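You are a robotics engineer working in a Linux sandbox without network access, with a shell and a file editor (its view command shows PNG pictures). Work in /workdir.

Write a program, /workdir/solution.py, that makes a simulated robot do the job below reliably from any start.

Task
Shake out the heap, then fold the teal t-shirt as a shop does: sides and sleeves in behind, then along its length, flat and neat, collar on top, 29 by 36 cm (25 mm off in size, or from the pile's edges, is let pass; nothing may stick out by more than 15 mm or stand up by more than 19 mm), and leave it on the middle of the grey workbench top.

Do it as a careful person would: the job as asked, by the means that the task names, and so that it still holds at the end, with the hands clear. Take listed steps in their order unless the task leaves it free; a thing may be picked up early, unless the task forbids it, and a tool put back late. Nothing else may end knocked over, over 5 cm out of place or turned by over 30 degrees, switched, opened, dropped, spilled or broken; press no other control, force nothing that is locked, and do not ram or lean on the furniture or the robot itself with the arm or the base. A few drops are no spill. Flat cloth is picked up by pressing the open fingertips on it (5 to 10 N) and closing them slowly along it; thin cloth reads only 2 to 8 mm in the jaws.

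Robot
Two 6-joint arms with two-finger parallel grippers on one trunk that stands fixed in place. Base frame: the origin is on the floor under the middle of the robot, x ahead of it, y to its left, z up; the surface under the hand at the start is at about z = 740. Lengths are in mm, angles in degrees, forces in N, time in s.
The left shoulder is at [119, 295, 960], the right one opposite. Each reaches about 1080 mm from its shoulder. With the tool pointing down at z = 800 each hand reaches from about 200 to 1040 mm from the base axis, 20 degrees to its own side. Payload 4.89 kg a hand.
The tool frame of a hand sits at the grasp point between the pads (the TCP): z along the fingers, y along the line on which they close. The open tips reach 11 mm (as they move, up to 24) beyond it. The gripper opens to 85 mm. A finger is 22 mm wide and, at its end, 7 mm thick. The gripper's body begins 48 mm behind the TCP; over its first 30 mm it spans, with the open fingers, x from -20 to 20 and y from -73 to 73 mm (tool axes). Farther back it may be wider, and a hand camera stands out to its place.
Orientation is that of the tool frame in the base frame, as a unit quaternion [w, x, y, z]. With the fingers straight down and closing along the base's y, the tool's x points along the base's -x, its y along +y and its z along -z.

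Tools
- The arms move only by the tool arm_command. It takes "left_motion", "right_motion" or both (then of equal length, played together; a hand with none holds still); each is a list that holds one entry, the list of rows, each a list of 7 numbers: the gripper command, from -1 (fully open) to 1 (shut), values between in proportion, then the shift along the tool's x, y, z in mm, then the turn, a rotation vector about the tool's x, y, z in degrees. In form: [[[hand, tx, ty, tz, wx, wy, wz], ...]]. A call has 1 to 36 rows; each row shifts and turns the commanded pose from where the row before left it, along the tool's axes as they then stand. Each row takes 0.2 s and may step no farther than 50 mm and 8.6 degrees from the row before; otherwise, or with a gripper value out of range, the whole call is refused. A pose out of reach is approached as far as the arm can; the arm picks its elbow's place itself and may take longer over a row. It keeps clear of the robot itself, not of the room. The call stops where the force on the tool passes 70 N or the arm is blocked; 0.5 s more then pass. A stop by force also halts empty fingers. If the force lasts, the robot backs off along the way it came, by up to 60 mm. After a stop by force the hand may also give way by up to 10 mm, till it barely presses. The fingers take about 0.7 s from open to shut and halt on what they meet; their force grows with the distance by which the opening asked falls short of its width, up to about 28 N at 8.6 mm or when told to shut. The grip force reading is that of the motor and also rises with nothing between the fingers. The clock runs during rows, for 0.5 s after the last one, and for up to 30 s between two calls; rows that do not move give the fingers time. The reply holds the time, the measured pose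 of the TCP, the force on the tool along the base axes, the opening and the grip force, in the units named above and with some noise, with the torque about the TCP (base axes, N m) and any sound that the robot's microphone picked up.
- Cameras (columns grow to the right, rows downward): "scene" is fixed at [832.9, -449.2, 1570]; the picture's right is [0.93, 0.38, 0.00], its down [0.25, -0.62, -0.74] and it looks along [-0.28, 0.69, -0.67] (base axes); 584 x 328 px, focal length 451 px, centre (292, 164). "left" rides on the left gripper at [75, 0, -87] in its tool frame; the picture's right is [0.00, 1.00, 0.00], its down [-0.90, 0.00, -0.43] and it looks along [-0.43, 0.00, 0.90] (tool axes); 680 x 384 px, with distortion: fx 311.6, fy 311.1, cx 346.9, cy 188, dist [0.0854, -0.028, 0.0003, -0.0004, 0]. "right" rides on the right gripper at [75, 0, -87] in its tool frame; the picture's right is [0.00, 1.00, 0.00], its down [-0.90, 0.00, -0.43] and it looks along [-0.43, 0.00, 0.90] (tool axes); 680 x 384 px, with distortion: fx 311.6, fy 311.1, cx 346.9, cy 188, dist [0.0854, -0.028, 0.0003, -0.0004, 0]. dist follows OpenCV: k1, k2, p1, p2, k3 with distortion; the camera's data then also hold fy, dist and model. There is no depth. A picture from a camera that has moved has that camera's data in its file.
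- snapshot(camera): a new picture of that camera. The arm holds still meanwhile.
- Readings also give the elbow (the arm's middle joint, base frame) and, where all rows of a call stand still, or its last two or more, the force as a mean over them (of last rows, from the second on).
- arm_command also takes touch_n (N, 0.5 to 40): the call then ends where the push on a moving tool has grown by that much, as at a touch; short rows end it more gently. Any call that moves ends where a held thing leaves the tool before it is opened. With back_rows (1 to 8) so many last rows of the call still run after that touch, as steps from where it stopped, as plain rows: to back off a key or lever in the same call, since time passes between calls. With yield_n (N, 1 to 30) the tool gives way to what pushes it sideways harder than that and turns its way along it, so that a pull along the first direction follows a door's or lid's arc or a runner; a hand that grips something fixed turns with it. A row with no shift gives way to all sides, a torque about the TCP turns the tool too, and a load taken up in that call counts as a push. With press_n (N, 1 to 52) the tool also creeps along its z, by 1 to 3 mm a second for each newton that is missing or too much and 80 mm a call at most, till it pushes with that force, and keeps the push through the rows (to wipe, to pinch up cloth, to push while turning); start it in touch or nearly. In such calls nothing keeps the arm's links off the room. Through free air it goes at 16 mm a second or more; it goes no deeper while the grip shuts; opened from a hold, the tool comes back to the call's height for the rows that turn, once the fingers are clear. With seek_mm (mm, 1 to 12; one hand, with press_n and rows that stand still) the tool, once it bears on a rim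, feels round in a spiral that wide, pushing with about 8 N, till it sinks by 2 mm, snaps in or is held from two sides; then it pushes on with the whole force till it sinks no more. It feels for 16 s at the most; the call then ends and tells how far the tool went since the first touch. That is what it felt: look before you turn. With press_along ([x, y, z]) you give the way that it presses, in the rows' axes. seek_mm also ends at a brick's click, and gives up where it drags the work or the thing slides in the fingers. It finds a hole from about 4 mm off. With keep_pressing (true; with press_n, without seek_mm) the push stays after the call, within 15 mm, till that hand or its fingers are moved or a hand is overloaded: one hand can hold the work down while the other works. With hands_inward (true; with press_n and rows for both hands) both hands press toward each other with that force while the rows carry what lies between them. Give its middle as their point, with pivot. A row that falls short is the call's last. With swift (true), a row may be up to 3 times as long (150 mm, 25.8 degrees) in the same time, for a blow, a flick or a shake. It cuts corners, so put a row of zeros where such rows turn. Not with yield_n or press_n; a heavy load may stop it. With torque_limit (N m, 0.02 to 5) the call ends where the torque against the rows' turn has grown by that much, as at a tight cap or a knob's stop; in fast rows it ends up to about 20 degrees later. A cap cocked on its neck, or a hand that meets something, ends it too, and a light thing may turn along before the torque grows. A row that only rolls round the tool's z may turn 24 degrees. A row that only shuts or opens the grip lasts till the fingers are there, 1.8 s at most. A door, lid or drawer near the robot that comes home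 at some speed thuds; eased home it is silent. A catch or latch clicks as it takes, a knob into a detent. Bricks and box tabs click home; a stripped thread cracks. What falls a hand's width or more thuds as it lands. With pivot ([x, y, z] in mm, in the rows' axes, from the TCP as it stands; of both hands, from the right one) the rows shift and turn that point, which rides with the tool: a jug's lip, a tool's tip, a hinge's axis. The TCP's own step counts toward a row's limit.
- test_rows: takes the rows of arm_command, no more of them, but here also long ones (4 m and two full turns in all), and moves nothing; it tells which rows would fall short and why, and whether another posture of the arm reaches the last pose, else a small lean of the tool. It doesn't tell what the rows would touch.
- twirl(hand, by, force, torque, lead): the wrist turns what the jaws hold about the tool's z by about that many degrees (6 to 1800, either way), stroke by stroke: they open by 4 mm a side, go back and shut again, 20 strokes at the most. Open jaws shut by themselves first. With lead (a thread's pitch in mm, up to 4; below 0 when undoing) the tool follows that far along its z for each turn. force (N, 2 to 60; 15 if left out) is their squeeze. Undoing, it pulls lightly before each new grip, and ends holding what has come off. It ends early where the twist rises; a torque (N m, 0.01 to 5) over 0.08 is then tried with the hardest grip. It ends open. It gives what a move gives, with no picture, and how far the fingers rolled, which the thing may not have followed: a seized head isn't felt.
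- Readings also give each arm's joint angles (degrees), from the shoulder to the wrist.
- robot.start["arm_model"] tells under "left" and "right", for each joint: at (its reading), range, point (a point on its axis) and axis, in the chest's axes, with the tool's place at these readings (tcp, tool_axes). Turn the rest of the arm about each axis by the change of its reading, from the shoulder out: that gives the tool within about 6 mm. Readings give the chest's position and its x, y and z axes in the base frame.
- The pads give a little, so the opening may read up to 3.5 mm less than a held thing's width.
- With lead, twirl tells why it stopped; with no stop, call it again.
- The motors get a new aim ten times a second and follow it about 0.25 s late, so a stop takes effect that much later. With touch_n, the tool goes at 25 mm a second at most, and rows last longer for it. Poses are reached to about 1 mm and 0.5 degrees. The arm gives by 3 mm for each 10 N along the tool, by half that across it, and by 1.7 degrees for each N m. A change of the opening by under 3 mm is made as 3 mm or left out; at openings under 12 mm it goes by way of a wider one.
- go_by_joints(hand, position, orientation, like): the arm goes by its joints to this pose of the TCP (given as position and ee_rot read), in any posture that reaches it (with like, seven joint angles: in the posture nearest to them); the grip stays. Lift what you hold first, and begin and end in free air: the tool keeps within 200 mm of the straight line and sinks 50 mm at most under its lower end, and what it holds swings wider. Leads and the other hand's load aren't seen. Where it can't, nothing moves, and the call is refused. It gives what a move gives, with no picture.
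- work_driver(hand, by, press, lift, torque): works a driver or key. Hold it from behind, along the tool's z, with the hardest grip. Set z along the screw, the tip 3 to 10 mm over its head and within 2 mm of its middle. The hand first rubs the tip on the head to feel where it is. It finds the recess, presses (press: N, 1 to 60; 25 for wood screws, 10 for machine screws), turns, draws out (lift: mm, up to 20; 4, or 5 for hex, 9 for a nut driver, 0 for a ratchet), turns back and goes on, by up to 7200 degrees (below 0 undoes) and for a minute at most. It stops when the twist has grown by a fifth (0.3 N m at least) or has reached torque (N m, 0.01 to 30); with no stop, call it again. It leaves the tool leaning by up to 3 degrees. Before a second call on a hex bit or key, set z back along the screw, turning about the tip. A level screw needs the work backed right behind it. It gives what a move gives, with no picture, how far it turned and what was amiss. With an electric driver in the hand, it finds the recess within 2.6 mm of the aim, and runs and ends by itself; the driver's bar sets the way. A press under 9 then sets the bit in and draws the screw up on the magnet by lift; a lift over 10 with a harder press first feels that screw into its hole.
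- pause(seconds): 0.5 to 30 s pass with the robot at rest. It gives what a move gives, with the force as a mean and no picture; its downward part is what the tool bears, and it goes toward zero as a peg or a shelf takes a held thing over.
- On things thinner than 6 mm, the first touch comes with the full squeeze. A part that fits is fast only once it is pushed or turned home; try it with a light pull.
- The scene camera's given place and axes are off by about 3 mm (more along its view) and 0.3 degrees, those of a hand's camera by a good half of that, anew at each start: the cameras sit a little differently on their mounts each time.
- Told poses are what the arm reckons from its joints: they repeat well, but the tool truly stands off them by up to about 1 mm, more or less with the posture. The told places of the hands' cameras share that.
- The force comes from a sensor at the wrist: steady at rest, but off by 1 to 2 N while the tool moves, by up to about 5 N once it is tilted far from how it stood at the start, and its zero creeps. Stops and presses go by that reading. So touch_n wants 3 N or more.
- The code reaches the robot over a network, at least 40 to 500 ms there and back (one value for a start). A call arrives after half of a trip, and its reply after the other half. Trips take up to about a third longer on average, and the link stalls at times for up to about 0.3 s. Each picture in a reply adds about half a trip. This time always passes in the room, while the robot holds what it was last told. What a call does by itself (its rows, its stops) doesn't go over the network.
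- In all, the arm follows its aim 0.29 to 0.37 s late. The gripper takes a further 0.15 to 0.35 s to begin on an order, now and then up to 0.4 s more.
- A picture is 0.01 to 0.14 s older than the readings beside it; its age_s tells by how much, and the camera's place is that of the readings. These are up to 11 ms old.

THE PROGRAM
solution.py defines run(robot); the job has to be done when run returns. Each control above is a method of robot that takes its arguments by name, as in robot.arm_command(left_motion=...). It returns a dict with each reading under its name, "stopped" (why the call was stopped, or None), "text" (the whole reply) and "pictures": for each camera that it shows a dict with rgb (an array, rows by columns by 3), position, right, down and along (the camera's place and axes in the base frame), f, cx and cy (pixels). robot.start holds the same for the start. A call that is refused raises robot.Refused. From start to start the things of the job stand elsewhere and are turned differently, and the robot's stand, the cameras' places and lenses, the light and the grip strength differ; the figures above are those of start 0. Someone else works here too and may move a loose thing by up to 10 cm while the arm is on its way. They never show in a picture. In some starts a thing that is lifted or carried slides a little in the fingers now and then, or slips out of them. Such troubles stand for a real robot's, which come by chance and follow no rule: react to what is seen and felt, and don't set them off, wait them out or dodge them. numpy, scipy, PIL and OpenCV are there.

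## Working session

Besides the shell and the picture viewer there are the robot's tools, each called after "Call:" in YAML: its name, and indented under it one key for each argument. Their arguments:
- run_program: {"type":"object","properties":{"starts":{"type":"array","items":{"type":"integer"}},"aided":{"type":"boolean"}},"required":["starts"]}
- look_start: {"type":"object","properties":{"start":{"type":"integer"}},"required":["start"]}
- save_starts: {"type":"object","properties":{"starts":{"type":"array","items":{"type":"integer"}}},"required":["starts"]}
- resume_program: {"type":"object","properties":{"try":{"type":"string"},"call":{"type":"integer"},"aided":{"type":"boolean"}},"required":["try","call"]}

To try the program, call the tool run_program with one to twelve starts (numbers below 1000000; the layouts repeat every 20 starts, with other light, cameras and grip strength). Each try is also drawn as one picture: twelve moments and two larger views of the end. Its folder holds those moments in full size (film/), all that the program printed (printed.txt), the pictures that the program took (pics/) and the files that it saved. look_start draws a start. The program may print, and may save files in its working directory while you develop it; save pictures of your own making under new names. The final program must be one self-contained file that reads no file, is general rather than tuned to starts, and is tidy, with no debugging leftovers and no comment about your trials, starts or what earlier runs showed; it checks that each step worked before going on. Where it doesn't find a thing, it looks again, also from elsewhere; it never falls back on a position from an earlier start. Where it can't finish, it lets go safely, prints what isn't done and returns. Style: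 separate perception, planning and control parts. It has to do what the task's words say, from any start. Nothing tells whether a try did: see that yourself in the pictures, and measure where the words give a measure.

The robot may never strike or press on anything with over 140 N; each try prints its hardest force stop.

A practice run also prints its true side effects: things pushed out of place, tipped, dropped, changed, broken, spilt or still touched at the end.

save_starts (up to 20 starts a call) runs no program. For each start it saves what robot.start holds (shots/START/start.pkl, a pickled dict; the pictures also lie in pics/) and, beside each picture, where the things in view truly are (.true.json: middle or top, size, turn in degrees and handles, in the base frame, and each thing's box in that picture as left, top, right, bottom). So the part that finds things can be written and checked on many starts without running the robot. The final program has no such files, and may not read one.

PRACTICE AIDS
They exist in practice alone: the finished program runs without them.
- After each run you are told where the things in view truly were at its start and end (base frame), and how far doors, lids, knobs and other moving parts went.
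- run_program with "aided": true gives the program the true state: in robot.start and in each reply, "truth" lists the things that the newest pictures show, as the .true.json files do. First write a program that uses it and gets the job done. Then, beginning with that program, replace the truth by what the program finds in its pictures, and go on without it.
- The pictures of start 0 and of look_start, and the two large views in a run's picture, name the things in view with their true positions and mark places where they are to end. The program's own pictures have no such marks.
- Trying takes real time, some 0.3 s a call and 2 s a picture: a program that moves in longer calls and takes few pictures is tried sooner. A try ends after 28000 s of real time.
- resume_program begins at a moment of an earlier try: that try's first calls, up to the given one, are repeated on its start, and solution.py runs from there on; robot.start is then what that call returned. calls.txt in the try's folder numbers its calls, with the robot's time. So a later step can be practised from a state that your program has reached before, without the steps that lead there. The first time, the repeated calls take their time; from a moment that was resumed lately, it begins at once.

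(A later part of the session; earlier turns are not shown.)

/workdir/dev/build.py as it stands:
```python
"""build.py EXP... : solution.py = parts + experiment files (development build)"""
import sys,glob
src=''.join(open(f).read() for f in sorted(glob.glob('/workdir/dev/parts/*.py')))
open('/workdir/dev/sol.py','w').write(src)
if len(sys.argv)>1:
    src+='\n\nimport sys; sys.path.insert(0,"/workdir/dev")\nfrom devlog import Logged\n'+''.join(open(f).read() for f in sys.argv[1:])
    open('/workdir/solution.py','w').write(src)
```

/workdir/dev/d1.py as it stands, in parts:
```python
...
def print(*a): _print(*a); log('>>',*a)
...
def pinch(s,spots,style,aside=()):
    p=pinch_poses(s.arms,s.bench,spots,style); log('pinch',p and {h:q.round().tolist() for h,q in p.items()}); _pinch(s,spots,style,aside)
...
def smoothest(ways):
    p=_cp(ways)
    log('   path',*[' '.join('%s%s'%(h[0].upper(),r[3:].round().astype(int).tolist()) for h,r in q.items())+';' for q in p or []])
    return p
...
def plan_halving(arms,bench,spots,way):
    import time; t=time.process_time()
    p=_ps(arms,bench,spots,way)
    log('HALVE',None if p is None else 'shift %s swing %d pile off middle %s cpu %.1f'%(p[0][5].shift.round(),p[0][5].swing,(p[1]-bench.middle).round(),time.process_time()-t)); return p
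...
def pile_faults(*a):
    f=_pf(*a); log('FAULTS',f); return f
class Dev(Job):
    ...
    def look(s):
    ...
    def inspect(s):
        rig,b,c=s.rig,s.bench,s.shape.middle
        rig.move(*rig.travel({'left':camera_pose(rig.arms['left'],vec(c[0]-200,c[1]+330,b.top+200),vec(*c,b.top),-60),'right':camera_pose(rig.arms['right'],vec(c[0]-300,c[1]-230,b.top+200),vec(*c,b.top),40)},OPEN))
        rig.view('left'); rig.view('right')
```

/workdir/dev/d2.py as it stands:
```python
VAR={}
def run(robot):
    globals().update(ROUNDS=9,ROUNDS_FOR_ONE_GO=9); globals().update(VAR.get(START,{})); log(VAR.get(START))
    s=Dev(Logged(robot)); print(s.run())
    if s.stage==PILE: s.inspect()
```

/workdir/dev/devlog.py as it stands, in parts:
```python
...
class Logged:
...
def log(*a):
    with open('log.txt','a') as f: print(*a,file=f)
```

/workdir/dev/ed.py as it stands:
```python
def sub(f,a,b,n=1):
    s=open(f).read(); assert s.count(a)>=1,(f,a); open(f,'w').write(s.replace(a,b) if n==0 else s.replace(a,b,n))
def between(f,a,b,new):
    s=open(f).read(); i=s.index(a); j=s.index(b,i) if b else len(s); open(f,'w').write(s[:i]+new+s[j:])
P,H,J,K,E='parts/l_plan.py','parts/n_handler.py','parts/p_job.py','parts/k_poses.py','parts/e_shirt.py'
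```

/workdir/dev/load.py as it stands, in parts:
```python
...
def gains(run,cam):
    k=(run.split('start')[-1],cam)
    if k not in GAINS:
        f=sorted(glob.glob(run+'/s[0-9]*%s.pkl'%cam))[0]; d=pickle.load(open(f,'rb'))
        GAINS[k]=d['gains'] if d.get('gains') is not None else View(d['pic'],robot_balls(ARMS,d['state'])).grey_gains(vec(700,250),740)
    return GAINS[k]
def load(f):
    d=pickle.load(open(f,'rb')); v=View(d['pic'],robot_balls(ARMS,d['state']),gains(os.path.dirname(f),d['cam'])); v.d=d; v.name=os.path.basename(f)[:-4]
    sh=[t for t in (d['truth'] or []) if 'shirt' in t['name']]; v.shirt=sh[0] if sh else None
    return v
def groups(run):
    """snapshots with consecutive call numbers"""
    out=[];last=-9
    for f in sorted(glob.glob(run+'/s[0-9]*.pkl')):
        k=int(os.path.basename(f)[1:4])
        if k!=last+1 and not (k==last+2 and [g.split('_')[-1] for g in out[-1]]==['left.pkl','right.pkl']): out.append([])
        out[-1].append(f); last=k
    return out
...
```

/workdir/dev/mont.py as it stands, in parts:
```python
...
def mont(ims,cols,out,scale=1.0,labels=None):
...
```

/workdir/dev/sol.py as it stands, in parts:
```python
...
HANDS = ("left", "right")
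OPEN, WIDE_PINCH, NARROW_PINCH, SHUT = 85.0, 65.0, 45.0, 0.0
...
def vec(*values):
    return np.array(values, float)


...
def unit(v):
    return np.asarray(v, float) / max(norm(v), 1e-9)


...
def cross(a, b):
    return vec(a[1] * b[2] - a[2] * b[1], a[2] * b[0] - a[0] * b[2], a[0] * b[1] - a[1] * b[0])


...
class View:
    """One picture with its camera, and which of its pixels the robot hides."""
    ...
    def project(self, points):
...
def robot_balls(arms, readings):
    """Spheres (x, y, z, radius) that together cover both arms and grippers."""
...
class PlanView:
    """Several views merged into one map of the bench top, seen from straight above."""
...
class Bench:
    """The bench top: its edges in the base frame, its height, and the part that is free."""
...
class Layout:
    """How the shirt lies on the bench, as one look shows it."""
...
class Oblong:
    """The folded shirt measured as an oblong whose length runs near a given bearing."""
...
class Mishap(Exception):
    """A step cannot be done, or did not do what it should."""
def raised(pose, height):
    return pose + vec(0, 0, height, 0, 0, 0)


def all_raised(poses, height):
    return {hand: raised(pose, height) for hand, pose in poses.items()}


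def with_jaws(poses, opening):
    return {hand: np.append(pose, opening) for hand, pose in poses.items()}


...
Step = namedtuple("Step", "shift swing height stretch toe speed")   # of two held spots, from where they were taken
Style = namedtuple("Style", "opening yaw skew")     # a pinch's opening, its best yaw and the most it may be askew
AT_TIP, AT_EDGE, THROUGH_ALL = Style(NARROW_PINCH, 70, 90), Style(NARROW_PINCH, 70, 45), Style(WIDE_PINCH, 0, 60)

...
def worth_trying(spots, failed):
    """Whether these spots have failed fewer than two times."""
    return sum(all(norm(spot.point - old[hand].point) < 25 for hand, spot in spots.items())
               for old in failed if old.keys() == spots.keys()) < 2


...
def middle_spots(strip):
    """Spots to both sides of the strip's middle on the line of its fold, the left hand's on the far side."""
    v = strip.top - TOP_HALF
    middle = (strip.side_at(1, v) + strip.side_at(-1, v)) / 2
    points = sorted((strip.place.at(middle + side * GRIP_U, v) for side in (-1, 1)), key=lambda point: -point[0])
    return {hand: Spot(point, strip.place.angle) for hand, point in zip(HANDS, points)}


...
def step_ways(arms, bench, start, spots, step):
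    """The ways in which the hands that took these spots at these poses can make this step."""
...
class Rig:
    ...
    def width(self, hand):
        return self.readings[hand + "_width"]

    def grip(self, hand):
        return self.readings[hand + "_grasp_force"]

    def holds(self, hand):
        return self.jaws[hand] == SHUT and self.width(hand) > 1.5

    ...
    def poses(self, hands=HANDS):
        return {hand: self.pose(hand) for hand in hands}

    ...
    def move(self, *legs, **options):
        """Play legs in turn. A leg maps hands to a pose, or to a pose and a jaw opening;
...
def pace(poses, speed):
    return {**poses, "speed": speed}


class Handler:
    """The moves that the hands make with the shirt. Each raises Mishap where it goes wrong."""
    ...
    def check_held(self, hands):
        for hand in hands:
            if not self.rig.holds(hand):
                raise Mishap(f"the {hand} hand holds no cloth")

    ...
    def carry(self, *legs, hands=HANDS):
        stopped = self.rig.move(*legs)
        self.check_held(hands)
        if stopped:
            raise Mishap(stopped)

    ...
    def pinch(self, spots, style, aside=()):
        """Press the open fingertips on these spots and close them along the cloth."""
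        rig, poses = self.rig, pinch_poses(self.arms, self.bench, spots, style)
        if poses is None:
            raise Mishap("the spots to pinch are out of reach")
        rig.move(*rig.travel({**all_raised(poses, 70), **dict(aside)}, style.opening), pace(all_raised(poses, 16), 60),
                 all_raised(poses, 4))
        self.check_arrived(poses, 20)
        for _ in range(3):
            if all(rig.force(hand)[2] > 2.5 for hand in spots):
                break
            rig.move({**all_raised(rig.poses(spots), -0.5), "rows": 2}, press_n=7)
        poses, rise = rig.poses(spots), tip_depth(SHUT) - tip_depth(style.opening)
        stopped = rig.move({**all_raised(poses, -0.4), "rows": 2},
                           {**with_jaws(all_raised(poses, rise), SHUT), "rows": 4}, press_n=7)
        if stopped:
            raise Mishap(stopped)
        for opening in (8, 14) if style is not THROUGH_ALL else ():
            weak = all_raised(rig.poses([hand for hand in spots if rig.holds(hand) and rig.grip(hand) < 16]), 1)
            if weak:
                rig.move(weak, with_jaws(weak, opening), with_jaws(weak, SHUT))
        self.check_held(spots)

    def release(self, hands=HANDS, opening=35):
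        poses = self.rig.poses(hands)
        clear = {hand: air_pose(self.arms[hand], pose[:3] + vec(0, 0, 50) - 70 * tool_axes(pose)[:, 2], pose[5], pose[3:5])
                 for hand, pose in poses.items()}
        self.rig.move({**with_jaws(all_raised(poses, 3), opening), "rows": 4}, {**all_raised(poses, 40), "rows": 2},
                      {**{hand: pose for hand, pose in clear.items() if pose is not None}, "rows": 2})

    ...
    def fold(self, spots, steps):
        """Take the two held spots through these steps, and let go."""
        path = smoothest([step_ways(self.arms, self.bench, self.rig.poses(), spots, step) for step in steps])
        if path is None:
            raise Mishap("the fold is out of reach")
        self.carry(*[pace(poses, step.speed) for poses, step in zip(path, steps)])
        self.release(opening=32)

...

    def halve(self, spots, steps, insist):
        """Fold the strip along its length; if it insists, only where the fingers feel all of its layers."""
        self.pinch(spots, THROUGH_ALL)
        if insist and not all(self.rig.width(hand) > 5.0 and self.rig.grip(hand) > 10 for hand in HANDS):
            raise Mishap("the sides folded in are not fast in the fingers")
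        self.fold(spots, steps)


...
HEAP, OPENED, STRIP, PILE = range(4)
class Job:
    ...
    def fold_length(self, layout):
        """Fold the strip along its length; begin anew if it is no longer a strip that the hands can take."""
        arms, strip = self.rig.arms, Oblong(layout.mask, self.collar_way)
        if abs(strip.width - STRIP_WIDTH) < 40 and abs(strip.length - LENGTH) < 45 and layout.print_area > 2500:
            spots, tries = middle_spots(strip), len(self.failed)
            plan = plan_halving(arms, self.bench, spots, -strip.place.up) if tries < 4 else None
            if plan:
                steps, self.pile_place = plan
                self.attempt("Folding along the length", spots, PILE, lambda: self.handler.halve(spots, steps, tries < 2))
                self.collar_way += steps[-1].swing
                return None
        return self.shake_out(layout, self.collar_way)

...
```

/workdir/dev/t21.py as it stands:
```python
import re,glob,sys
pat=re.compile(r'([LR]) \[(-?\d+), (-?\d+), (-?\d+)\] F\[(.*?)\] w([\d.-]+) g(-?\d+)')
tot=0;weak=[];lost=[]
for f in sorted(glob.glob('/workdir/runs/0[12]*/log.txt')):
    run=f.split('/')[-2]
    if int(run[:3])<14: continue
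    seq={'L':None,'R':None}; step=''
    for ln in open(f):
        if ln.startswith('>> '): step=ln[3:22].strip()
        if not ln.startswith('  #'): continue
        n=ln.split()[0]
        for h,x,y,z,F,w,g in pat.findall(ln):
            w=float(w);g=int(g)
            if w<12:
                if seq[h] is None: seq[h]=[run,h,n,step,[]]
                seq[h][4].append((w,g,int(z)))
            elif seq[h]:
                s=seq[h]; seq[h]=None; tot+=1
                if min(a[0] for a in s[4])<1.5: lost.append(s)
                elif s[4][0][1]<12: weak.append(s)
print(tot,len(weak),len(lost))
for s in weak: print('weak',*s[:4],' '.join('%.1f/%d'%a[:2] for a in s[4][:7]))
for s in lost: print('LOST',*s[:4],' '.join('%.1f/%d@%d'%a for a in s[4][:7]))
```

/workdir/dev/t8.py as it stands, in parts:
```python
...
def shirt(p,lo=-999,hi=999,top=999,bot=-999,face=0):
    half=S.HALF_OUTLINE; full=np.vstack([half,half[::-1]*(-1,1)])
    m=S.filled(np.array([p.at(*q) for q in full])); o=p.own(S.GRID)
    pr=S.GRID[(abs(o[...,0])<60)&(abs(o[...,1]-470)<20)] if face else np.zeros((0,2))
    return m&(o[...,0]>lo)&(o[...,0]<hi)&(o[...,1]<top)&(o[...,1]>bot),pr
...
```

View /tmp/p.png

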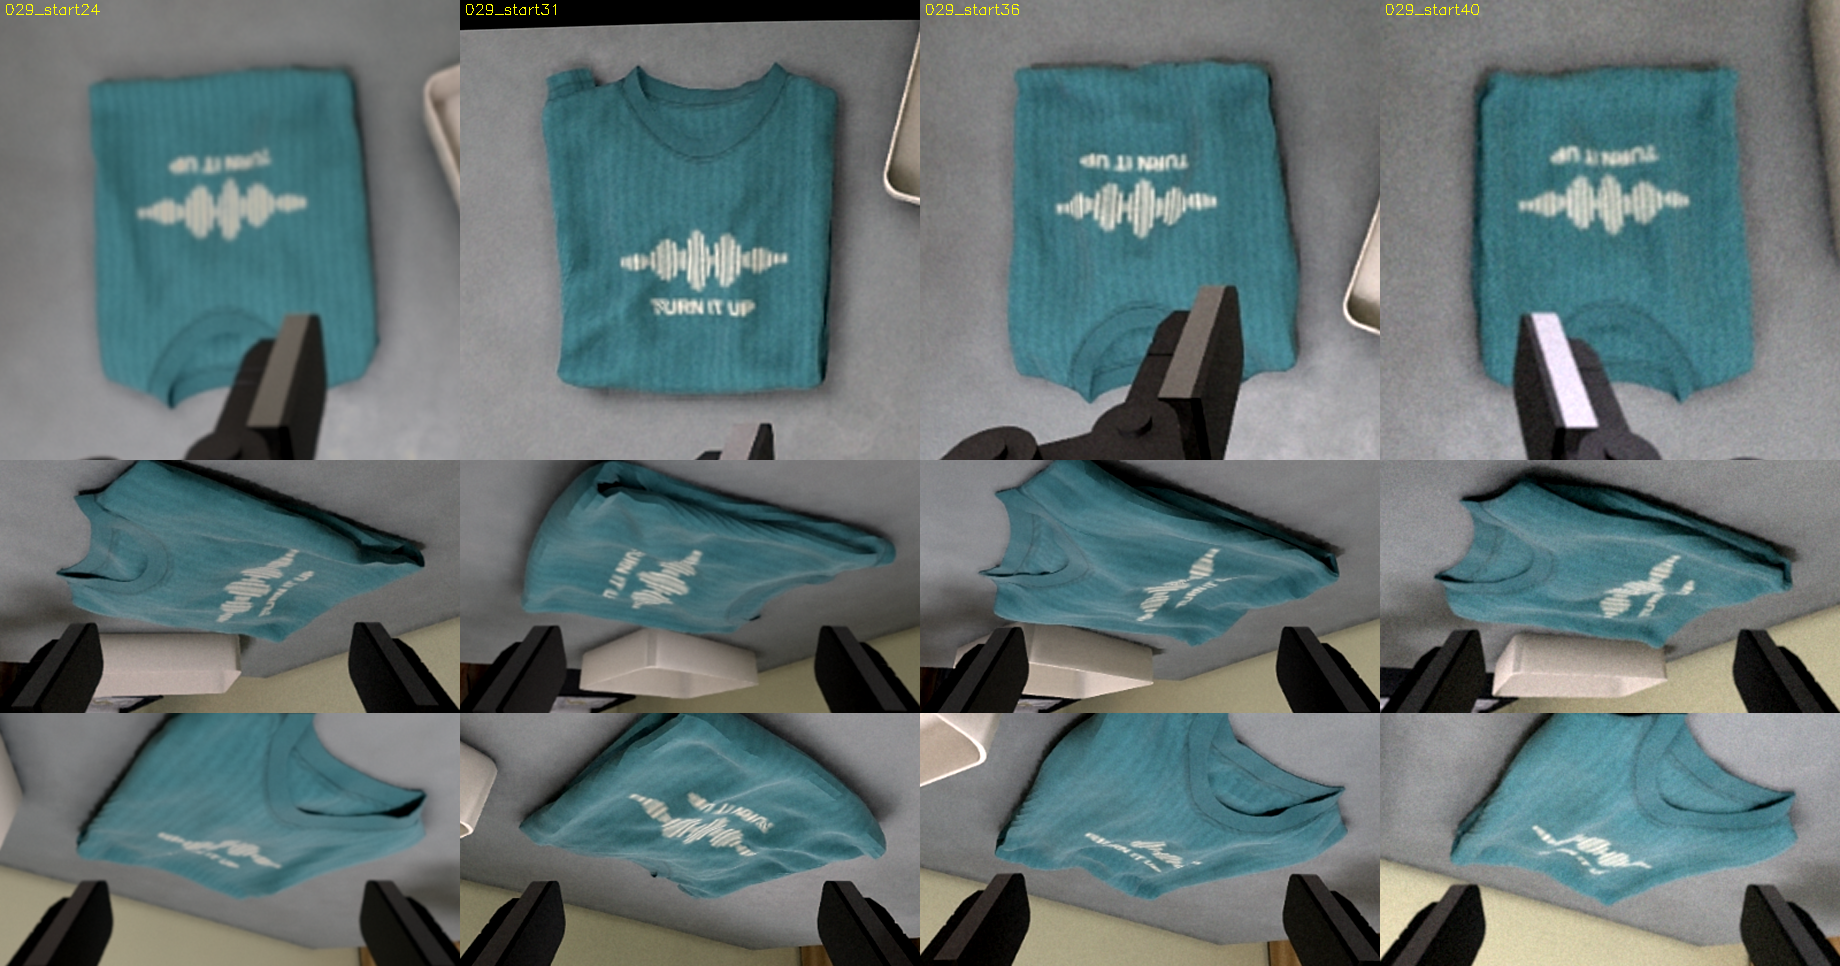

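```bash
cd /workdir; grep -E '^  #(9[0-4]) ' runs/029_start34/log.txt | cut -c1-200;  grep -E '^  #(9[2-6]) ' runs/029_start37/log.txt | cut -c1-200; cd dev; sed -i 's/<14: continue/<29: continue/; s/0\[12\]\*/0[123]*/' t21.py; sed -i 's/s\[4\]\[0\]\[1\]<12/s[4][0][1]<16/' t21.py; python t21.py | cut -c1-170; grep -h -B8 'holds no cloth' ../runs/029_start{34,40}/log.txt | cut -c1-220
```

```text
  #90 snap scene oc [[532, 109, 742], [668, 119, 749], [545, 644, 745], [656, 638, 741]] neck [597, 772, 742] open 0.54 top 765
  #91 [2105 +7] t=192.3 (+6.0, 12 rows) {'swift': True} L [698, 446, 762] F[1.0, -0.2, 2.7] w65.6 g0 R [506, 445, 765] F[-0.7, 0.6, 3.6] w65.2 g1 
  #92 [2149 +44] t=195.4 (+3.1, 6 rows) {'press_n': 7} L [699, 446, 768] F[0.6, 0.6, 10.9] w7.2 g20 R [508, 446, 770] F[-0.4, -0.1, 9.1] w18.0 g4 
  #93 [2204 +55] t=200.0 (+4.6, 8 rows)  L [698, 446, 883] F[0.5, 1.3, 0.0] w34.8 g0 R [476, 437, 878] F[-0.5, 1.1, 0.7] w34.8 g0 
  #94 [2208 +4] t=202.9 (+2.9, 10 rows) {'swift': True} L [578, 683, 1297] F[0.6, 1.1, -0.7] w44.8 g0 R [562, 205, 1277] F[-0.8, 0.6, 0.7] w44.8 g0 
  #92 [2068 +12] t=208.7 (+9.9, 22 rows) {'swift': True} L [765, 382, 762] F[-0.4, -1.3, 0.9] w65.2 g0 R [577, 378, 764] F[1.7, 0.7, 3.0] w65.5 g0 
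  #93 [2081 +13] t=209.9 (+1.2, 2 rows) {'press_n': 7} L [765, 382, 761] F[-0.5, -0.8, 8.6] w66.1 g2 R [578, 378, 764] F[0.6, 0.6, 5.5] w66.1 g1 
  #94 [2103 +22] t=212.0 (+2.1, 6 rows) {'press_n': 7} L [766, 382, 767] F[-1.2, -0.9, 10.9] w23.2 g5 R [578, 378, 769] F[0.9, 1.3, 8.9] w25.2 g3 
  #95 [2169 +66] t=216.6 (+4.6, 8 rows)  L [765, 383, 882] F[0.3, 0.1, -0.1] w35.6 g0 R [555, 376, 879] F[1.0, 0.6, 0.2] w35.6 g0 
  #96 [2172 +3] t=219.9 (+3.3, 10 rows) {'swift': True} L [574, 619, 1298] F[0.2, 0.5, -0.9] w45.5 g0 R [564, 171, 1286] F[1.0, 0.5, -0.4] w45.5 g0 
91 25 2
weak 029_start24 R #49 Laying the shirt ou 4.1/7 3.2/23 3.2/23 3.2/23 3.2/23
weak 029_start31 L #34 Spreading the shirt 4.0/12 3.6/39 3.6/39 3.6/39 3.6/38
weak 029_start31 L #77 Folding the first s 4.0/12 3.6/26 3.6/27 3.6/26 3.2/26
weak 029_start31 R #77 Folding the first s 4.8/9 3.2/39 3.2/39 3.2/39 3.2/39
weak 029_start31 R #92 Folding the second 4.0/9 3.2/39 3.6/39
weak 029_start34 R #20 Shaking the shirt o 7.2/7 6.0/22 6.0/21 6.0/21 5.6/20
weak 029_start34 R #35 Laying the shirt ou 7.2/3 4.0/26 4.0/26 4.0/26 3.6/26
weak 029_start34 R #50 Laying the shirt ou 4.4/4 3.2/26 3.2/27 3.2/26 3.2/27
weak 029_start34 L #65 Folding the first s 4.8/6 3.6/27 3.6/27 3.6/27 3.2/27
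weak 029_start34 R #80 Folding the second 5.6/6 4.0/25 4.0/25
weak 029_start36 L #78 Laying the shirt ou 4.8/3 3.2/27 3.2/28 3.2/28 3.2/28
weak 029_start36 R #119 Folding along the l 6.5/15 5.2/28 5.2/28
weak 029_start37 L #7 Shaking the shirt o 6.5/13 5.2/22 5.2/22 5.2/22
weak 029_start37 R #22 Shaking the shirt o 5.9/14 5.2/22 5.2/22 5.2/22 4.0/22
weak 029_start37 L #37 Laying the shirt ou 6.5/14 5.9/22 5.9/22 5.9/22 5.9/21
weak 029_start37 R #37 Laying the shirt ou 3.2/4 2.3/14 2.3/22 2.3/22 2.3/22 2.3/22
weak 029_start37 L #53 Laying the shirt ou 4.0/8 3.2/19 3.2/19 3.2/19 3.2/18
weak 029_start37 R #53 Laying the shirt ou 4.3/6 3.6/21 3.2/20 3.2/20 3.2/19
weak 029_start37 L #125 Laying the shirt ou 4.3/14 4.0/22 4.0/22 4.0/22 4.0/22
weak 029_start37 L #140 Folding the first s 4.0/7 3.6/22 3.2/22 3.2/22 3.6/21
weak 029_start37 R #140 Folding the first s 4.3/6 3.6/22 3.6/21 3.6/21 3.6/22
weak 029_start40 L #29 Shaking the shirt o 6.3/4 5.0/19 5.0/18 5.0/18 5.0/18 5.0/18 5.0/19
weak 029_start40 R #37 Shaking the shirt o 4.3/8 3.6/30 3.6/30 3.6/30 3.6/30
weak 029_start40 L #52 Laying the shirt ou 5.3/5 3.3/30 3.6/30 3.6/30 3.6/29
weak 029_start40 L #81 Folding the second 5.9/3 3.6/30 3.6/30
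LOST 029_start34 L #102 Shaking the shirt o 0.0/17@769
LOST 029_start40 L #11 Shaking the shirt o 0.0/23@765
  #99 snap right oc [[533, 132, 742], [676, 149, 748], [553, 624, 745], [663, 615, 741]] neck [609, 749, 742] open 0.50 top 775
  #100 snap scene oc [[533, 132, 742], [676, 149, 748], [553, 624, 745], [663, 615, 741]] neck [609, 749, 742] open 0.50 top 775
LOOK share 0.49 score 939 rival 603 angle 89 print 4244 hem 1.0/0.2 side 1.0/0.0 cuff 0.0/0.0 shoulder 0.3/0.0 neck 1.0/0.0
SHAPE stage 2 widths [284, 282, 270, 272, 280] span 288 len 626 out 17 angle 90 mid [609. 454.] | true sides [594. 282. 597. 283.] top 775 hem from top [[-74.0, -636.0], [69.0, -618.0]] z [742. 748. 745. 741.]
>> Shaking the shirt out
pinch {'left': [506.0, 725.0, 762.0, -0.0, 0.0, 140.0]}
  #101 [2230 +12] t=207.7 (+3.3, 7 rows) {'swift': True} L [504, 724, 767] F[0.5, 1.9, 4.1] w45.2 g0 R [450, -171, 1150] F[0.0, 0.3, 0.0] w44.8 g0 
  #102 [2315 +85] t=211.9 (+4.2, 6 rows) {'press_n': 7} L [504, 724, 769] F[0.7, -1.6, 5.8] w0.0 g17 
>> That did not work: the left hand holds no cloth
--
  #7 snap right oc [[494, 319, 742], [525, 300, 741], [495, 237, 770], [496, 250, 744]] neck [650, 255, 819] open 0.12 top 881
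  #8 snap scene oc [[494, 319, 742], [525, 300, 741], [495, 237, 770], [496, 250, 744]] neck [650, 255, 819] open 0.12 top 881
bench [ 244. 1044. -348.  871.] 60.0
>> Shaking the shirt out
pinch {'left': [715.0, 329.0, 762.0, 0.0, 0.0, 52.0]}
  #9 [ 103 +87] t=10.1 (+4.2, 9 rows) {'swift': True} L [713, 332, 764] F[-0.3, -0.2, 0.2] w45.2 g0 R [448, -190, 1149] F[0.3, -0.4, 0.1] w45.2 g0 
  #10 [ 215 +112] t=11.4 (+1.3, 2 rows) {'press_n': 7} L [713, 331, 762] F[-1.4, -1.1, 9.9] w45.9 g3 
  #11 [ 401 +186] t=14.4 (+3.0, 6 rows) {'press_n': 7} L [713, 332, 765] F[-0.2, 1.7, 6.1] w0.0 g23 
>> That did not work: the left hand holds no cloth
```

```bash
cd /workdir/dev; for s in 24 31 36 40; do grep '   path' ../runs/029_start$s/log.txt | tail -1 | tr ';' '\n' | tail -4 | tr '\n' ';'; echo; done; cat > side.py <<'E'
from load import *
ims=[];lab=[]
for run in sys.argv[2:]:
    G=groups('/workdir/runs/'+run)
    for f in G[-1]:
        v=load(f); c=np.array(v.shirt['centre'],float); c[2]=765; d=unit(c-v.eye); r=unit(np.cross(d,(0,0,1))); up=np.cross(r,d)
        a,b=np.meshgrid(np.linspace(-250,250,900),np.linspace(90,-150,432)); P=c+a[...,None]*r+b[...,None]*up
        im=cv2.remap(v.rgb,v.project(P),None,cv2.INTER_CUBIC); ims.append(np.clip(im[...,::-1]/np.median(im)*130-20,0,255).astype(np.uint8)); lab.append('%s %s top %d'%(run,v.name,v.shirt['top_z']))
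mont(ims,2,sys.argv[1],1.0,lab)
E
python side.py /tmp/s.png 029_start{24,36,40}
```

```text
 L[0, -5, 90] R[7, 26, 92]; L[0, 0, 90] R[23, 21, 94]; L[0, 0, 90] R[23, 21, 94];;
 L[0, -5, 90] R[0, 16, 90]; L[0, 0, 90] R[0, 10, 90]; L[0, 0, 90] R[0, 10, 90];;
 L[0, -5, 91] R[-1, 34, 91]; L[0, 1, 91] R[0, 28, 91]; L[0, 1, 91] R[0, 28, 91];;
 L[0, -5, 90] R[0, 34, 90]; L[0, 0, 90] R[0, 28, 90]; L[0, 0, 90] R[0, 28, 90];;
```

View /tmp/s.png

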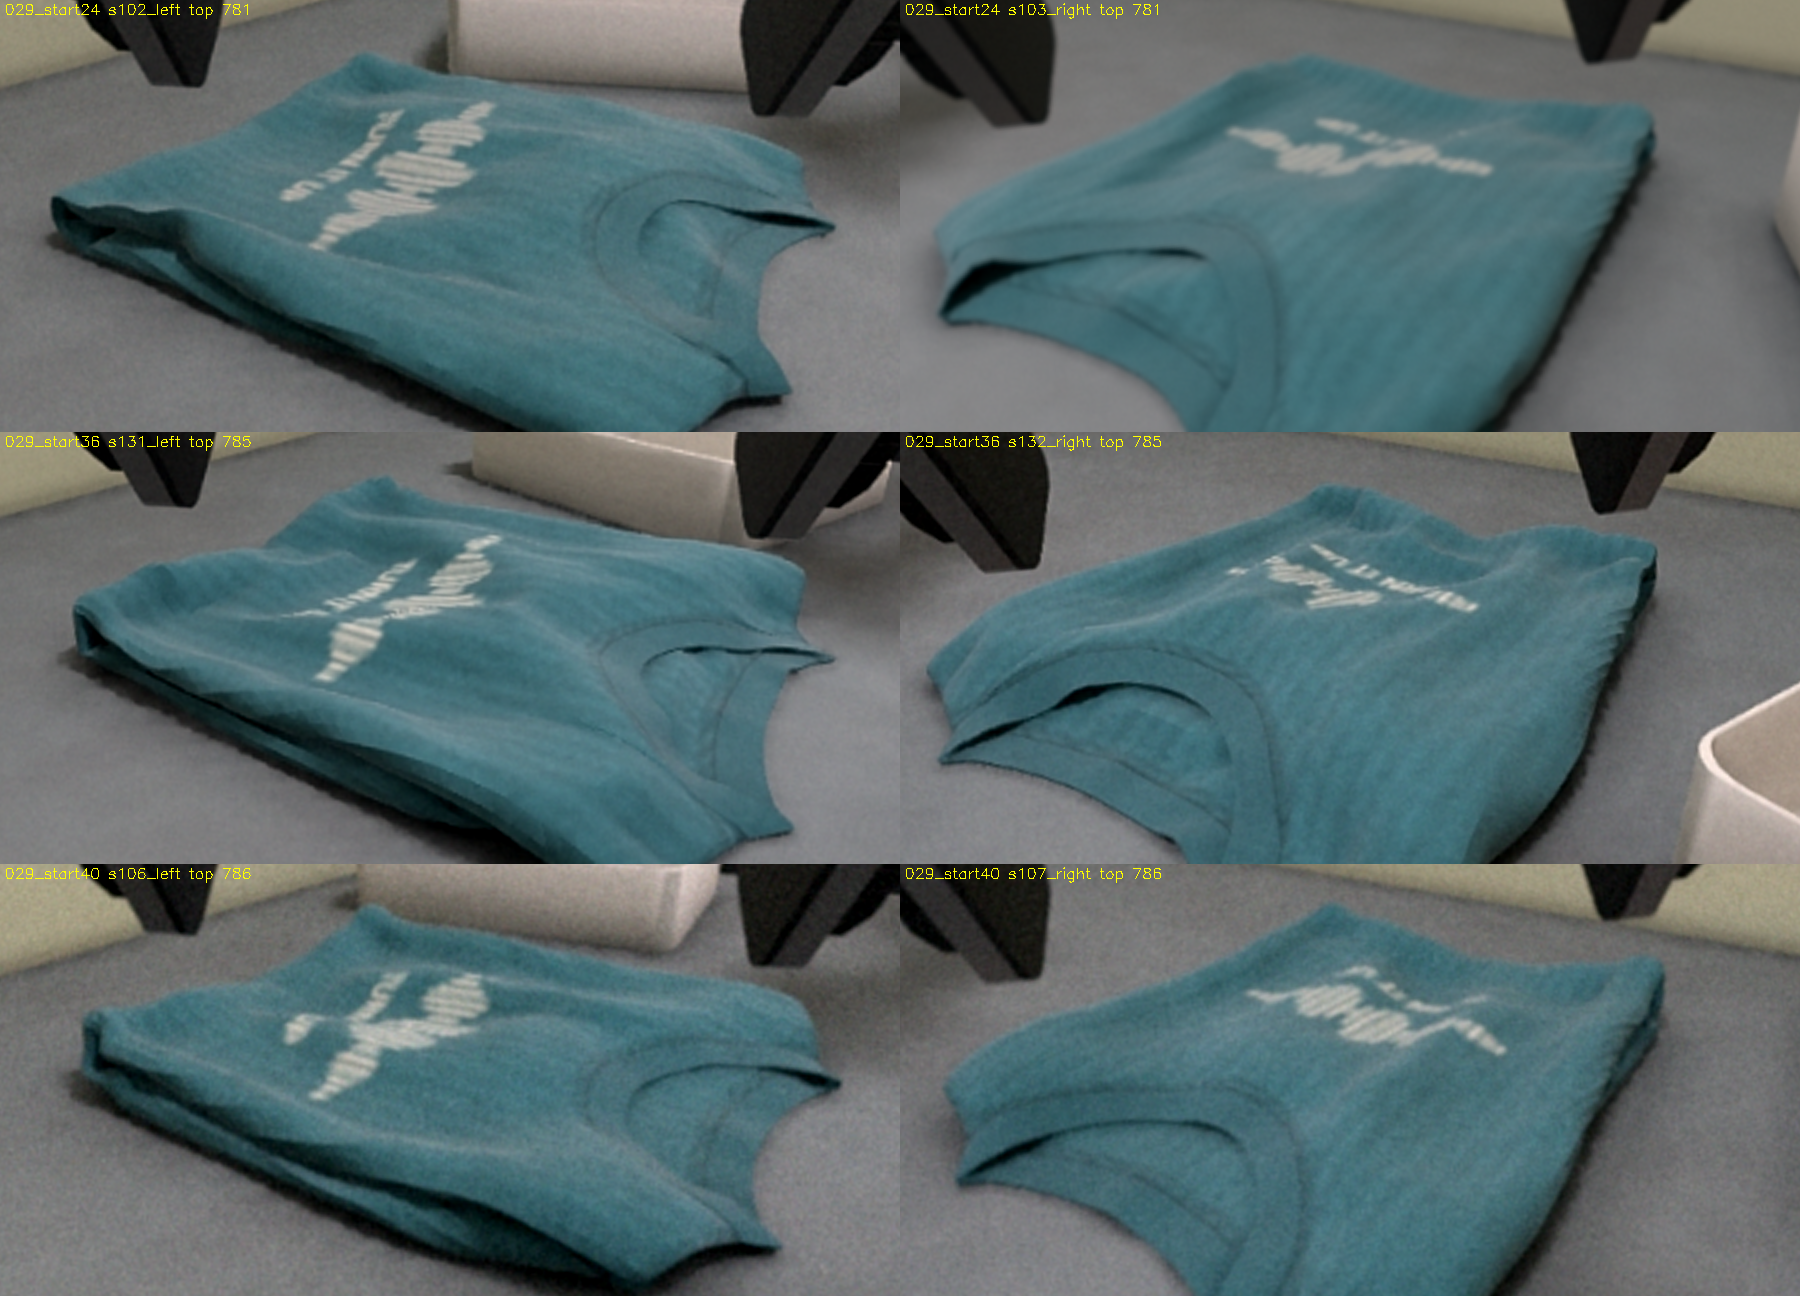

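```bash
cd /workdir/dev; cat > e33.py <<'E'
from ed import *
sub(P,'''Style = namedtuple("Style", "opening yaw skew")     # a pinch's opening, its best yaw and the most it may be askew
AT_TIP, AT_EDGE, THROUGH_ALL = Style(NARROW_PINCH, 70, 90), Style(NARROW_PINCH, 70, 45), Style(WIDE_PINCH, 0, 60)''',
'''Style = namedtuple("Style", "opening yaw skew grip")    # of a pinch: its best yaw, the most skew, the least grip
AT_TIP, AT_EDGE = Style(NARROW_PINCH, 70, 90, 16), Style(NARROW_PINCH, 70, 45, 16)
THROUGH_ALL = Style(WIDE_PINCH, 0, 60, 10)''')
between(H,'        for opening in (8, 14) if style','        self.check_held(spots)','''        if any(rig.width(hand) > 10 for hand in spots):
            rig.move({**rig.poses(spots), "rows": 4})
        for _ in range(4):      # fingers that have halted on soft cloth grip it fully when eased and shut again
            weak = all_raised(rig.poses([hand for hand in spots if rig.holds(hand) and rig.grip(hand) < style.grip]), 0.7)
            if weak:
                eased = {hand: np.append(pose, max(8, rig.width(hand) + 3.5)) for hand, pose in weak.items()}
                rig.move(weak, eased, with_jaws(weak, SHUT))
''')
between(H,'    def halve(','','''    def halve(self, spots, steps):
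        self.pinch(spots, THROUGH_ALL)
        if min(self.rig.width(hand) for hand in HANDS) < 4.6:
            raise Mishap("the sides folded in are not fast in the fingers")
        self.fold(spots, steps)
''')
sub(J,'''            spots, tries = middle_spots(strip), len(self.failed)
            plan = plan_halving(arms, self.bench, spots, -strip.place.up) if tries < 4 else None
''','''            spots = middle_spots(strip)
            plan = worth_trying(spots, self.failed) and plan_halving(arms, self.bench, spots, -strip.place.up)
''')
sub(J,'self.handler.halve(spots, steps, tries < 2)','self.handler.halve(spots, steps)')
E
python e33.py; grep -E '^  #(8[5-9]|9[0-9]) ' ../runs/029_start40/log.txt | cut -c1-150; cat > x3.py <<'E'
def next_case():
    lines=open('/workdir/dev/queue.txt').read().strip().split('\n')
    open('/workdir/dev/queue.txt','w').write('\n'.join(lines[1:])+'\n')
    return eval('dict(%s)'%lines[0])
def saved_views(run,first,arms,gains):
    import glob; out=[]
    for f in sorted(glob.glob('/workdir/runs/%s/s[0-9]*.pkl'%run)):
        if first<=int(os.path.basename(f)[1:4])<first+6:
            d=pickle.load(open(f,'rb')); out.append(View(d['pic'],robot_balls(arms,d['state']),gains[d['cam']]))
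    return out
def restore(s,run):
    *e,things,s.rig.gains=pickle.load(open('/workdir/runs/%s/bench.pkl'%run,'rb')); s.bench=Bench(*e); s.bench.things=things; s.handler=Handler(s.rig,s.bench)
def run(robot):
    C=next_case(); globals().update({k:v for k,v in C.items() if k.isupper() and len(k)>1}); log(C)
    base,first,angle=C.get('base',('029_start40',86,90))
    s=Dev(Logged(robot)); restore(s,base); rig,h,b=s.rig,s.handler,s.bench; s.collar_way=angle
    strip=Oblong(Layout(PlanView(saved_views(base,first,rig.arms,rig.gains),750),b).mask,angle)
    spots=middle_spots(strip); steps,s.pile_place=plan_halving(rig.arms,b,spots,-strip.place.up); s.collar_way+=steps[-1].swing
    if rig.width('left')>20: h.pinch(spots,THROUGH_ALL)
    rig.jaws={k:SHUT for k in HANDS}
    onward=vec(*unit(steps[-1].shift-steps[-2].shift),0,0,0,0)
    exec(open('/workdir/dev/x3_body.py').read(),globals()); body(s,C,spots,steps,onward)
    s.stage=PILE; l=s.look(); f=pile_faults(s.shape,l)
    print(C,s.line,f); open('/workdir/dev/results.txt','a').write('%s %s %s %s\n'%(os.getcwd().split('/')[-1],C,s.line,f))
    s.inspect()
E
cat > x3_body.py <<'E'
def body(s,C,spots,steps,onward):
    rig,h,b=s.rig,s.handler,s.bench
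    if 'end_h' in C: steps=steps[:-2]+[steps[-2]._replace(height=max(30,C['end_h'])),steps[-1]._replace(height=C['end_h'])]
    if 'end_e' in C: steps=steps[:-2]+[t._replace(stretch=C['end_e']) for t in steps[-2:]]
    path=smoothest([step_ways(rig.arms,b,rig.poses(),spots,t) for t in steps])
    h.carry(*[pace(p,t.speed) for p,t in zip(path,steps)])
    if 'wipe' in C:
        far,dz,op=C['wipe']; p=rig.poses()
        rig.move({**with_jaws(all_raised(p,dz),op),'rows':4},pace({k:raised(q,dz)+onward*far for k,q in p.items()},15))
        h.release(opening=op)
    else: h.release(opening=32)
E
cat > queue.txt <<'E'
wipe=(40,0,36)
E
python build.py d1.py d2.py x3.py; ls ../runs/029_start40/s08*.pkl ../runs/029_start40/s09*.pkl; sed -n '92,97p' ../runs/029_start40/calls.txt | cut -c1-150
```

```text
  #85 [2029 +2] t=185.1 (+2.3, 6 rows) {'swift': True} L [425, 645, 1297] F[-0.2, 0.6, -0.9] w45.5 g0 R [425, 226, 1298] F[-0.7, -1.0, 0.1] w44.9 g0 
  #86 snap left oc [[547, 79, 742], [664, 91, 741], [533, 632, 741], [663, 625, 745]] neck [605, 752, 742] open 0.52 top 765
  #87 snap right oc [[547, 79, 742], [664, 91, 741], [533, 632, 741], [663, 625, 745]] neck [605, 752, 742] open 0.52 top 765
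  #88 [2032 +1] t=187.1 (+2.0, 2 rows) {'swift': True} L [462, 646, 1286] F[-0.4, 0.4, -0.5] w45.5 g0 R [462, 236, 1285] F[-1.8, -1.0, 1.3] w44.9 g0 
  #89 snap left oc [[547, 79, 742], [664, 91, 741], [533, 632, 741], [663, 625, 745]] neck [605, 752, 742] open 0.52 top 765
  #90 snap right oc [[547, 79, 742], [664, 91, 741], [533, 632, 741], [663, 625, 745]] neck [605, 752, 742] open 0.52 top 765
  #91 snap scene oc [[547, 79, 742], [664, 91, 741], [533, 632, 741], [663, 625, 745]] neck [605, 752, 742] open 0.52 top 765
  #92 [2045 +7] t=194.2 (+7.1, 12 rows) {'swift': True} L [697, 427, 762] F[0.4, 0.1, 3.7] w65.7 g1 R [506, 428, 766] F[-1.5, -0.6, 1.7] w64.7 g0 
  #93 [2055 +11] t=195.5 (+1.3, 2 rows) {'press_n': 7} L [697, 427, 761] F[-0.3, 0.4, 6.5] w66.0 g1 R [507, 428, 764] F[-2.0, -0.7, 2.7] w64.7 g1 
  #94 [2091 +36] t=198.5 (+3.0, 6 rows) {'press_n': 7} L [697, 427, 768] F[-1.0, -1.6, 12.8] w7.3 g16 R [509, 428, 769] F[-1.2, -1.5, 8.0] w7.6 g29 
  #95 [2250 +158] t=207.1 (+8.6, 36 rows)  L [515, 332, 1055] F[-0.1, -1.3, -1.0] w6.9 g15 R [516, 128, 1054] F[-0.2, -0.9, -2.4] w6.9 g27 
  #96 [2332 +82] t=210.3 (+3.2, 11 rows)  L [810, 327, 790] F[-0.9, -0.8, 0.1] w6.9 g15 R [810, 132, 791] F[0.0, -0.3, -0.1] w6.9 g26 
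  #97 [2390 +58] t=213.2 (+2.9, 8 rows)  L [809, 328, 909] F[0.5, -0.6, -0.7] w32.0 g0 R [810, 99, 904] F[0.4, -1.0, -1.0] w32.0 g0 
  #98 [2393 +3] t=215.1 (+1.9, 5 rows) {'swift': True} L [501, 440, 1296] F[0.5, -0.2, -0.3] w44.9 g0 R [503, 32, 1297] F[-1.5, -1.1, 0.3] w44.9 g0 
  #99 snap left oc [[522, 169, 745], [516, 306, 742], [622, 252, 745], [599, 236, 753]] neck [514, 224, 744] open 0.28 top 786
../runs/029_start40/s086_left.pkl
../runs/029_start40/s087_right.pkl
../runs/029_start40/s089_left.pkl
../runs/029_start40/s090_right.pkl
../runs/029_start40/s091_scene.pkl
../runs/029_start40/s099_left.pkl
92 194.2 s arm_command
93 195.5 s arm_command
94 198.5 s arm_command
95 207.1 s arm_command
96 210.3 s arm_command
97 213.2 s arm_command
```

```bash
cd /workdir/dev; ls; cat queue.txt; cat x3_body.py; cat results.txt 2>/dev/null; wc -l parts/*.py
```

```text
__pycache__
build.py
d1.py
d2.py
devlog.py
e1.py
e2.py
e3.py
e30.py
e31.py
e32.py
e33.py
e4.py
e5.py
ed.py
fake.py
fitshow.py
hmap.py
job.py
lib0.py
load.py
mont.py
parts
parts_027
parts_028
parts_old
pile.py
pile2.py
planshow.py
queue.txt
raw.py
res.sh
results.txt
show.py
side.py
sol.py
sol_007.py
sol_011.py
t1.py
t10.py
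t11.py
t12.py
t13.py
t14.py
t15.py
t16.py
t2.py
t20.py
t21.py
t22.py
t23.py
t24.py
t25.py
t3.py
t4.py
t5.py
t6.py
t7.py
t8.py
t9.py
x1.py
x2.py
x3.py
x3_body.py
wipe=(40,0,36)
def body(s,C,spots,steps,onward):
    rig,h,b=s.rig,s.handler,s.bench
    if 'end_h' in C: steps=steps[:-2]+[steps[-2]._replace(height=max(30,C['end_h'])),steps[-1]._replace(height=C['end_h'])]
    if 'end_e' in C: steps=steps[:-2]+[t._replace(stretch=C['end_e']) for t in steps[-2:]]
    path=smoothest([step_ways(rig.arms,b,rig.poses(),spots,t) for t in steps])
    h.carry(*[pace(p,t.speed) for p,t in zip(path,steps)])
    if 'wipe' in C:
        far,dz,op=C['wipe']; p=rig.poses()
        rig.move({**with_jaws(all_raised(p,dz),op),'rows':4},pace({k:raised(q,dz)+onward*far for k,q in p.items()},15))
        h.release(opening=op)
    else: h.release(opening=32)
012_start16 {'u': 105, 'up': 130, 'down': 130, 'skew': 45, 'press': 1} | widths [306, 323, 340, 360, 378] len 351 mid [697. 283.] | true sides [381. 313. 286. 296.] top 786 hem 333
012_start16 {'u': 105, 'up': 130, 'down': 130, 'skew': 45, 'press': 1} | widths [306, 320, 341, 359, 380] len 346 mid [698. 285.] | true sides [384. 313. 292. 294.] top 782 hem 335
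013_start16 {'u': 75, 'up': 130, 'down': 130, 'skew': 45} | widths [290, 298, 312, 324, 332] len 346 mid [704. 282.] | true sides [302. 327. 315. 287.] top 786 hem 247
014_start16 {'u': 75, 'up': 45, 'down': 45, 'skew': 45} | widths [292, 300, 310, 328, 332] len 350 mid [704. 278.] | true sides [302. 336. 306. 286.] top 789 hem 227
015_start16 {'u': 55, 'tilt': 0} | widths [260, 276, 314, 302, 304] len 348 mid [656. 277.] | true sides [312. 314. 293. 234.] top 787 hem 165
016_start16 {'u': 0, 'single': 1, 'tilt': 0, 'peek': 1} | widths [192, 221, 249, 258, 246] len 310 mid [664. 249.] | true sides [256. 256. 126. 339.] top 810 hem 176
017_start16 {'u': 90, 'tilt': 0, 'e': -20} | widths [270, 282, 298, 322, 330] len 348 mid [648. 280.] | true sides [294. 315. 302. 257.] top 783 hem 164
021_start6 {'mode': 'single', 'g': 85, 'e': -10} stage 5 widths [268, 296, 316, 320, 322] len 345 out 9 angle 94 mid [578. 249.] | true sides [281. 249. 305. 325.] top 789 hem from top [[-104.0, -38.0], [101.0, -20.0]] z [742. 743. 748. 749.]
022_start6 {'mode': 'single', 'g': 85, 'e': -6, 'PINCH_OPENING': 65, 'wait': 3, 'probe': 1} stage 5 widths [274, 290, 304, 319, 328] len 354 out 32 angle 94 mid [578. 244.] | true sides [289. 256. 299. 315.] top 791 hem from top [[-109.0, -44.0], [94.0, -17.0]] z [752. 751. 745. 747.]
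023_start6 {'mode': 'single', 'g': 85, 'e': -6, 'PINCH_OPENING': 65} stage 5 widths [272, 282, 294, 310, 320] len 351 out 14 angle 93 mid [583. 245.] | true sides [291. 259. 297. 316.] top 785 hem from top [[-111.0, -22.0], [82.0, -12.0]] z [751. 745. 745. 746.]
024_start6 {'mode': 'single', 'g': 85, 'e': -6, 'PINCH_OPENING': 65, 'toe': 12} stage 5 widths [264, 268, 280, 290, 292] len 350 out 9 angle 94 mid [587. 243.] | true sides [308. 256. 297. 282.] top 780 hem from top [[-66.0, -13.0], [85.0, -13.0]] z [745. 745. 745. 756.]
025_start6 {'mode': 'single', 'g': 85, 'e': -2, 'PINCH_OPENING': 65, 'toe': 22, 'top': 350} stage 5 widths [266, 266, 274, 288, 288] len 354 out 10 angle 96 mid [584. 238.] | true sides [308. 255. 303. 276.] top 780 hem from top [[-64.0, -17.0], [76.0, -27.0]] z [744. 742. 745. 751.]
026_start6 {'mode': 'single', 'g': 100, 'e': -6, 'PINCH_OPENING': 65, 'toe': 22, 'top': 350} stage 5 widths [266, 273, 285, 300, 294] len 355 out 13 angle 96 mid [583. 237.] | true sides [298. 266. 306. 285.] top 783 hem from top [[-107.0, -23.0], [78.0, -26.0]] z [751. 743. 745. 752.]
027_start6 {'mode': 'single', 'g': 72, 'e': -2, 'PINCH_OPENING': 65, 'toe': 15, 'top': 350} stage 5 widths [274, 276, 274, 288, 291] len 354 out 14 angle 95 mid [581. 238.] | true sides [316. 251. 313. 267.] top 783 hem from top [[-97.0, -41.0], [54.0, -38.0]] z [747. 747. 745. 752.]
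  135 parts/a_geometry.py
  149 parts/b_view.py
   77 parts/c_bench.py
   25 parts/d_tips.py
  192 parts/e_shirt.py
   30 parts/f_strip.py
  153 parts/k_poses.py
  248 parts/l_plan.py
   91 parts/m_control.py
  220 parts/n_handler.py
  147 parts/p_job.py
 1467 total
```

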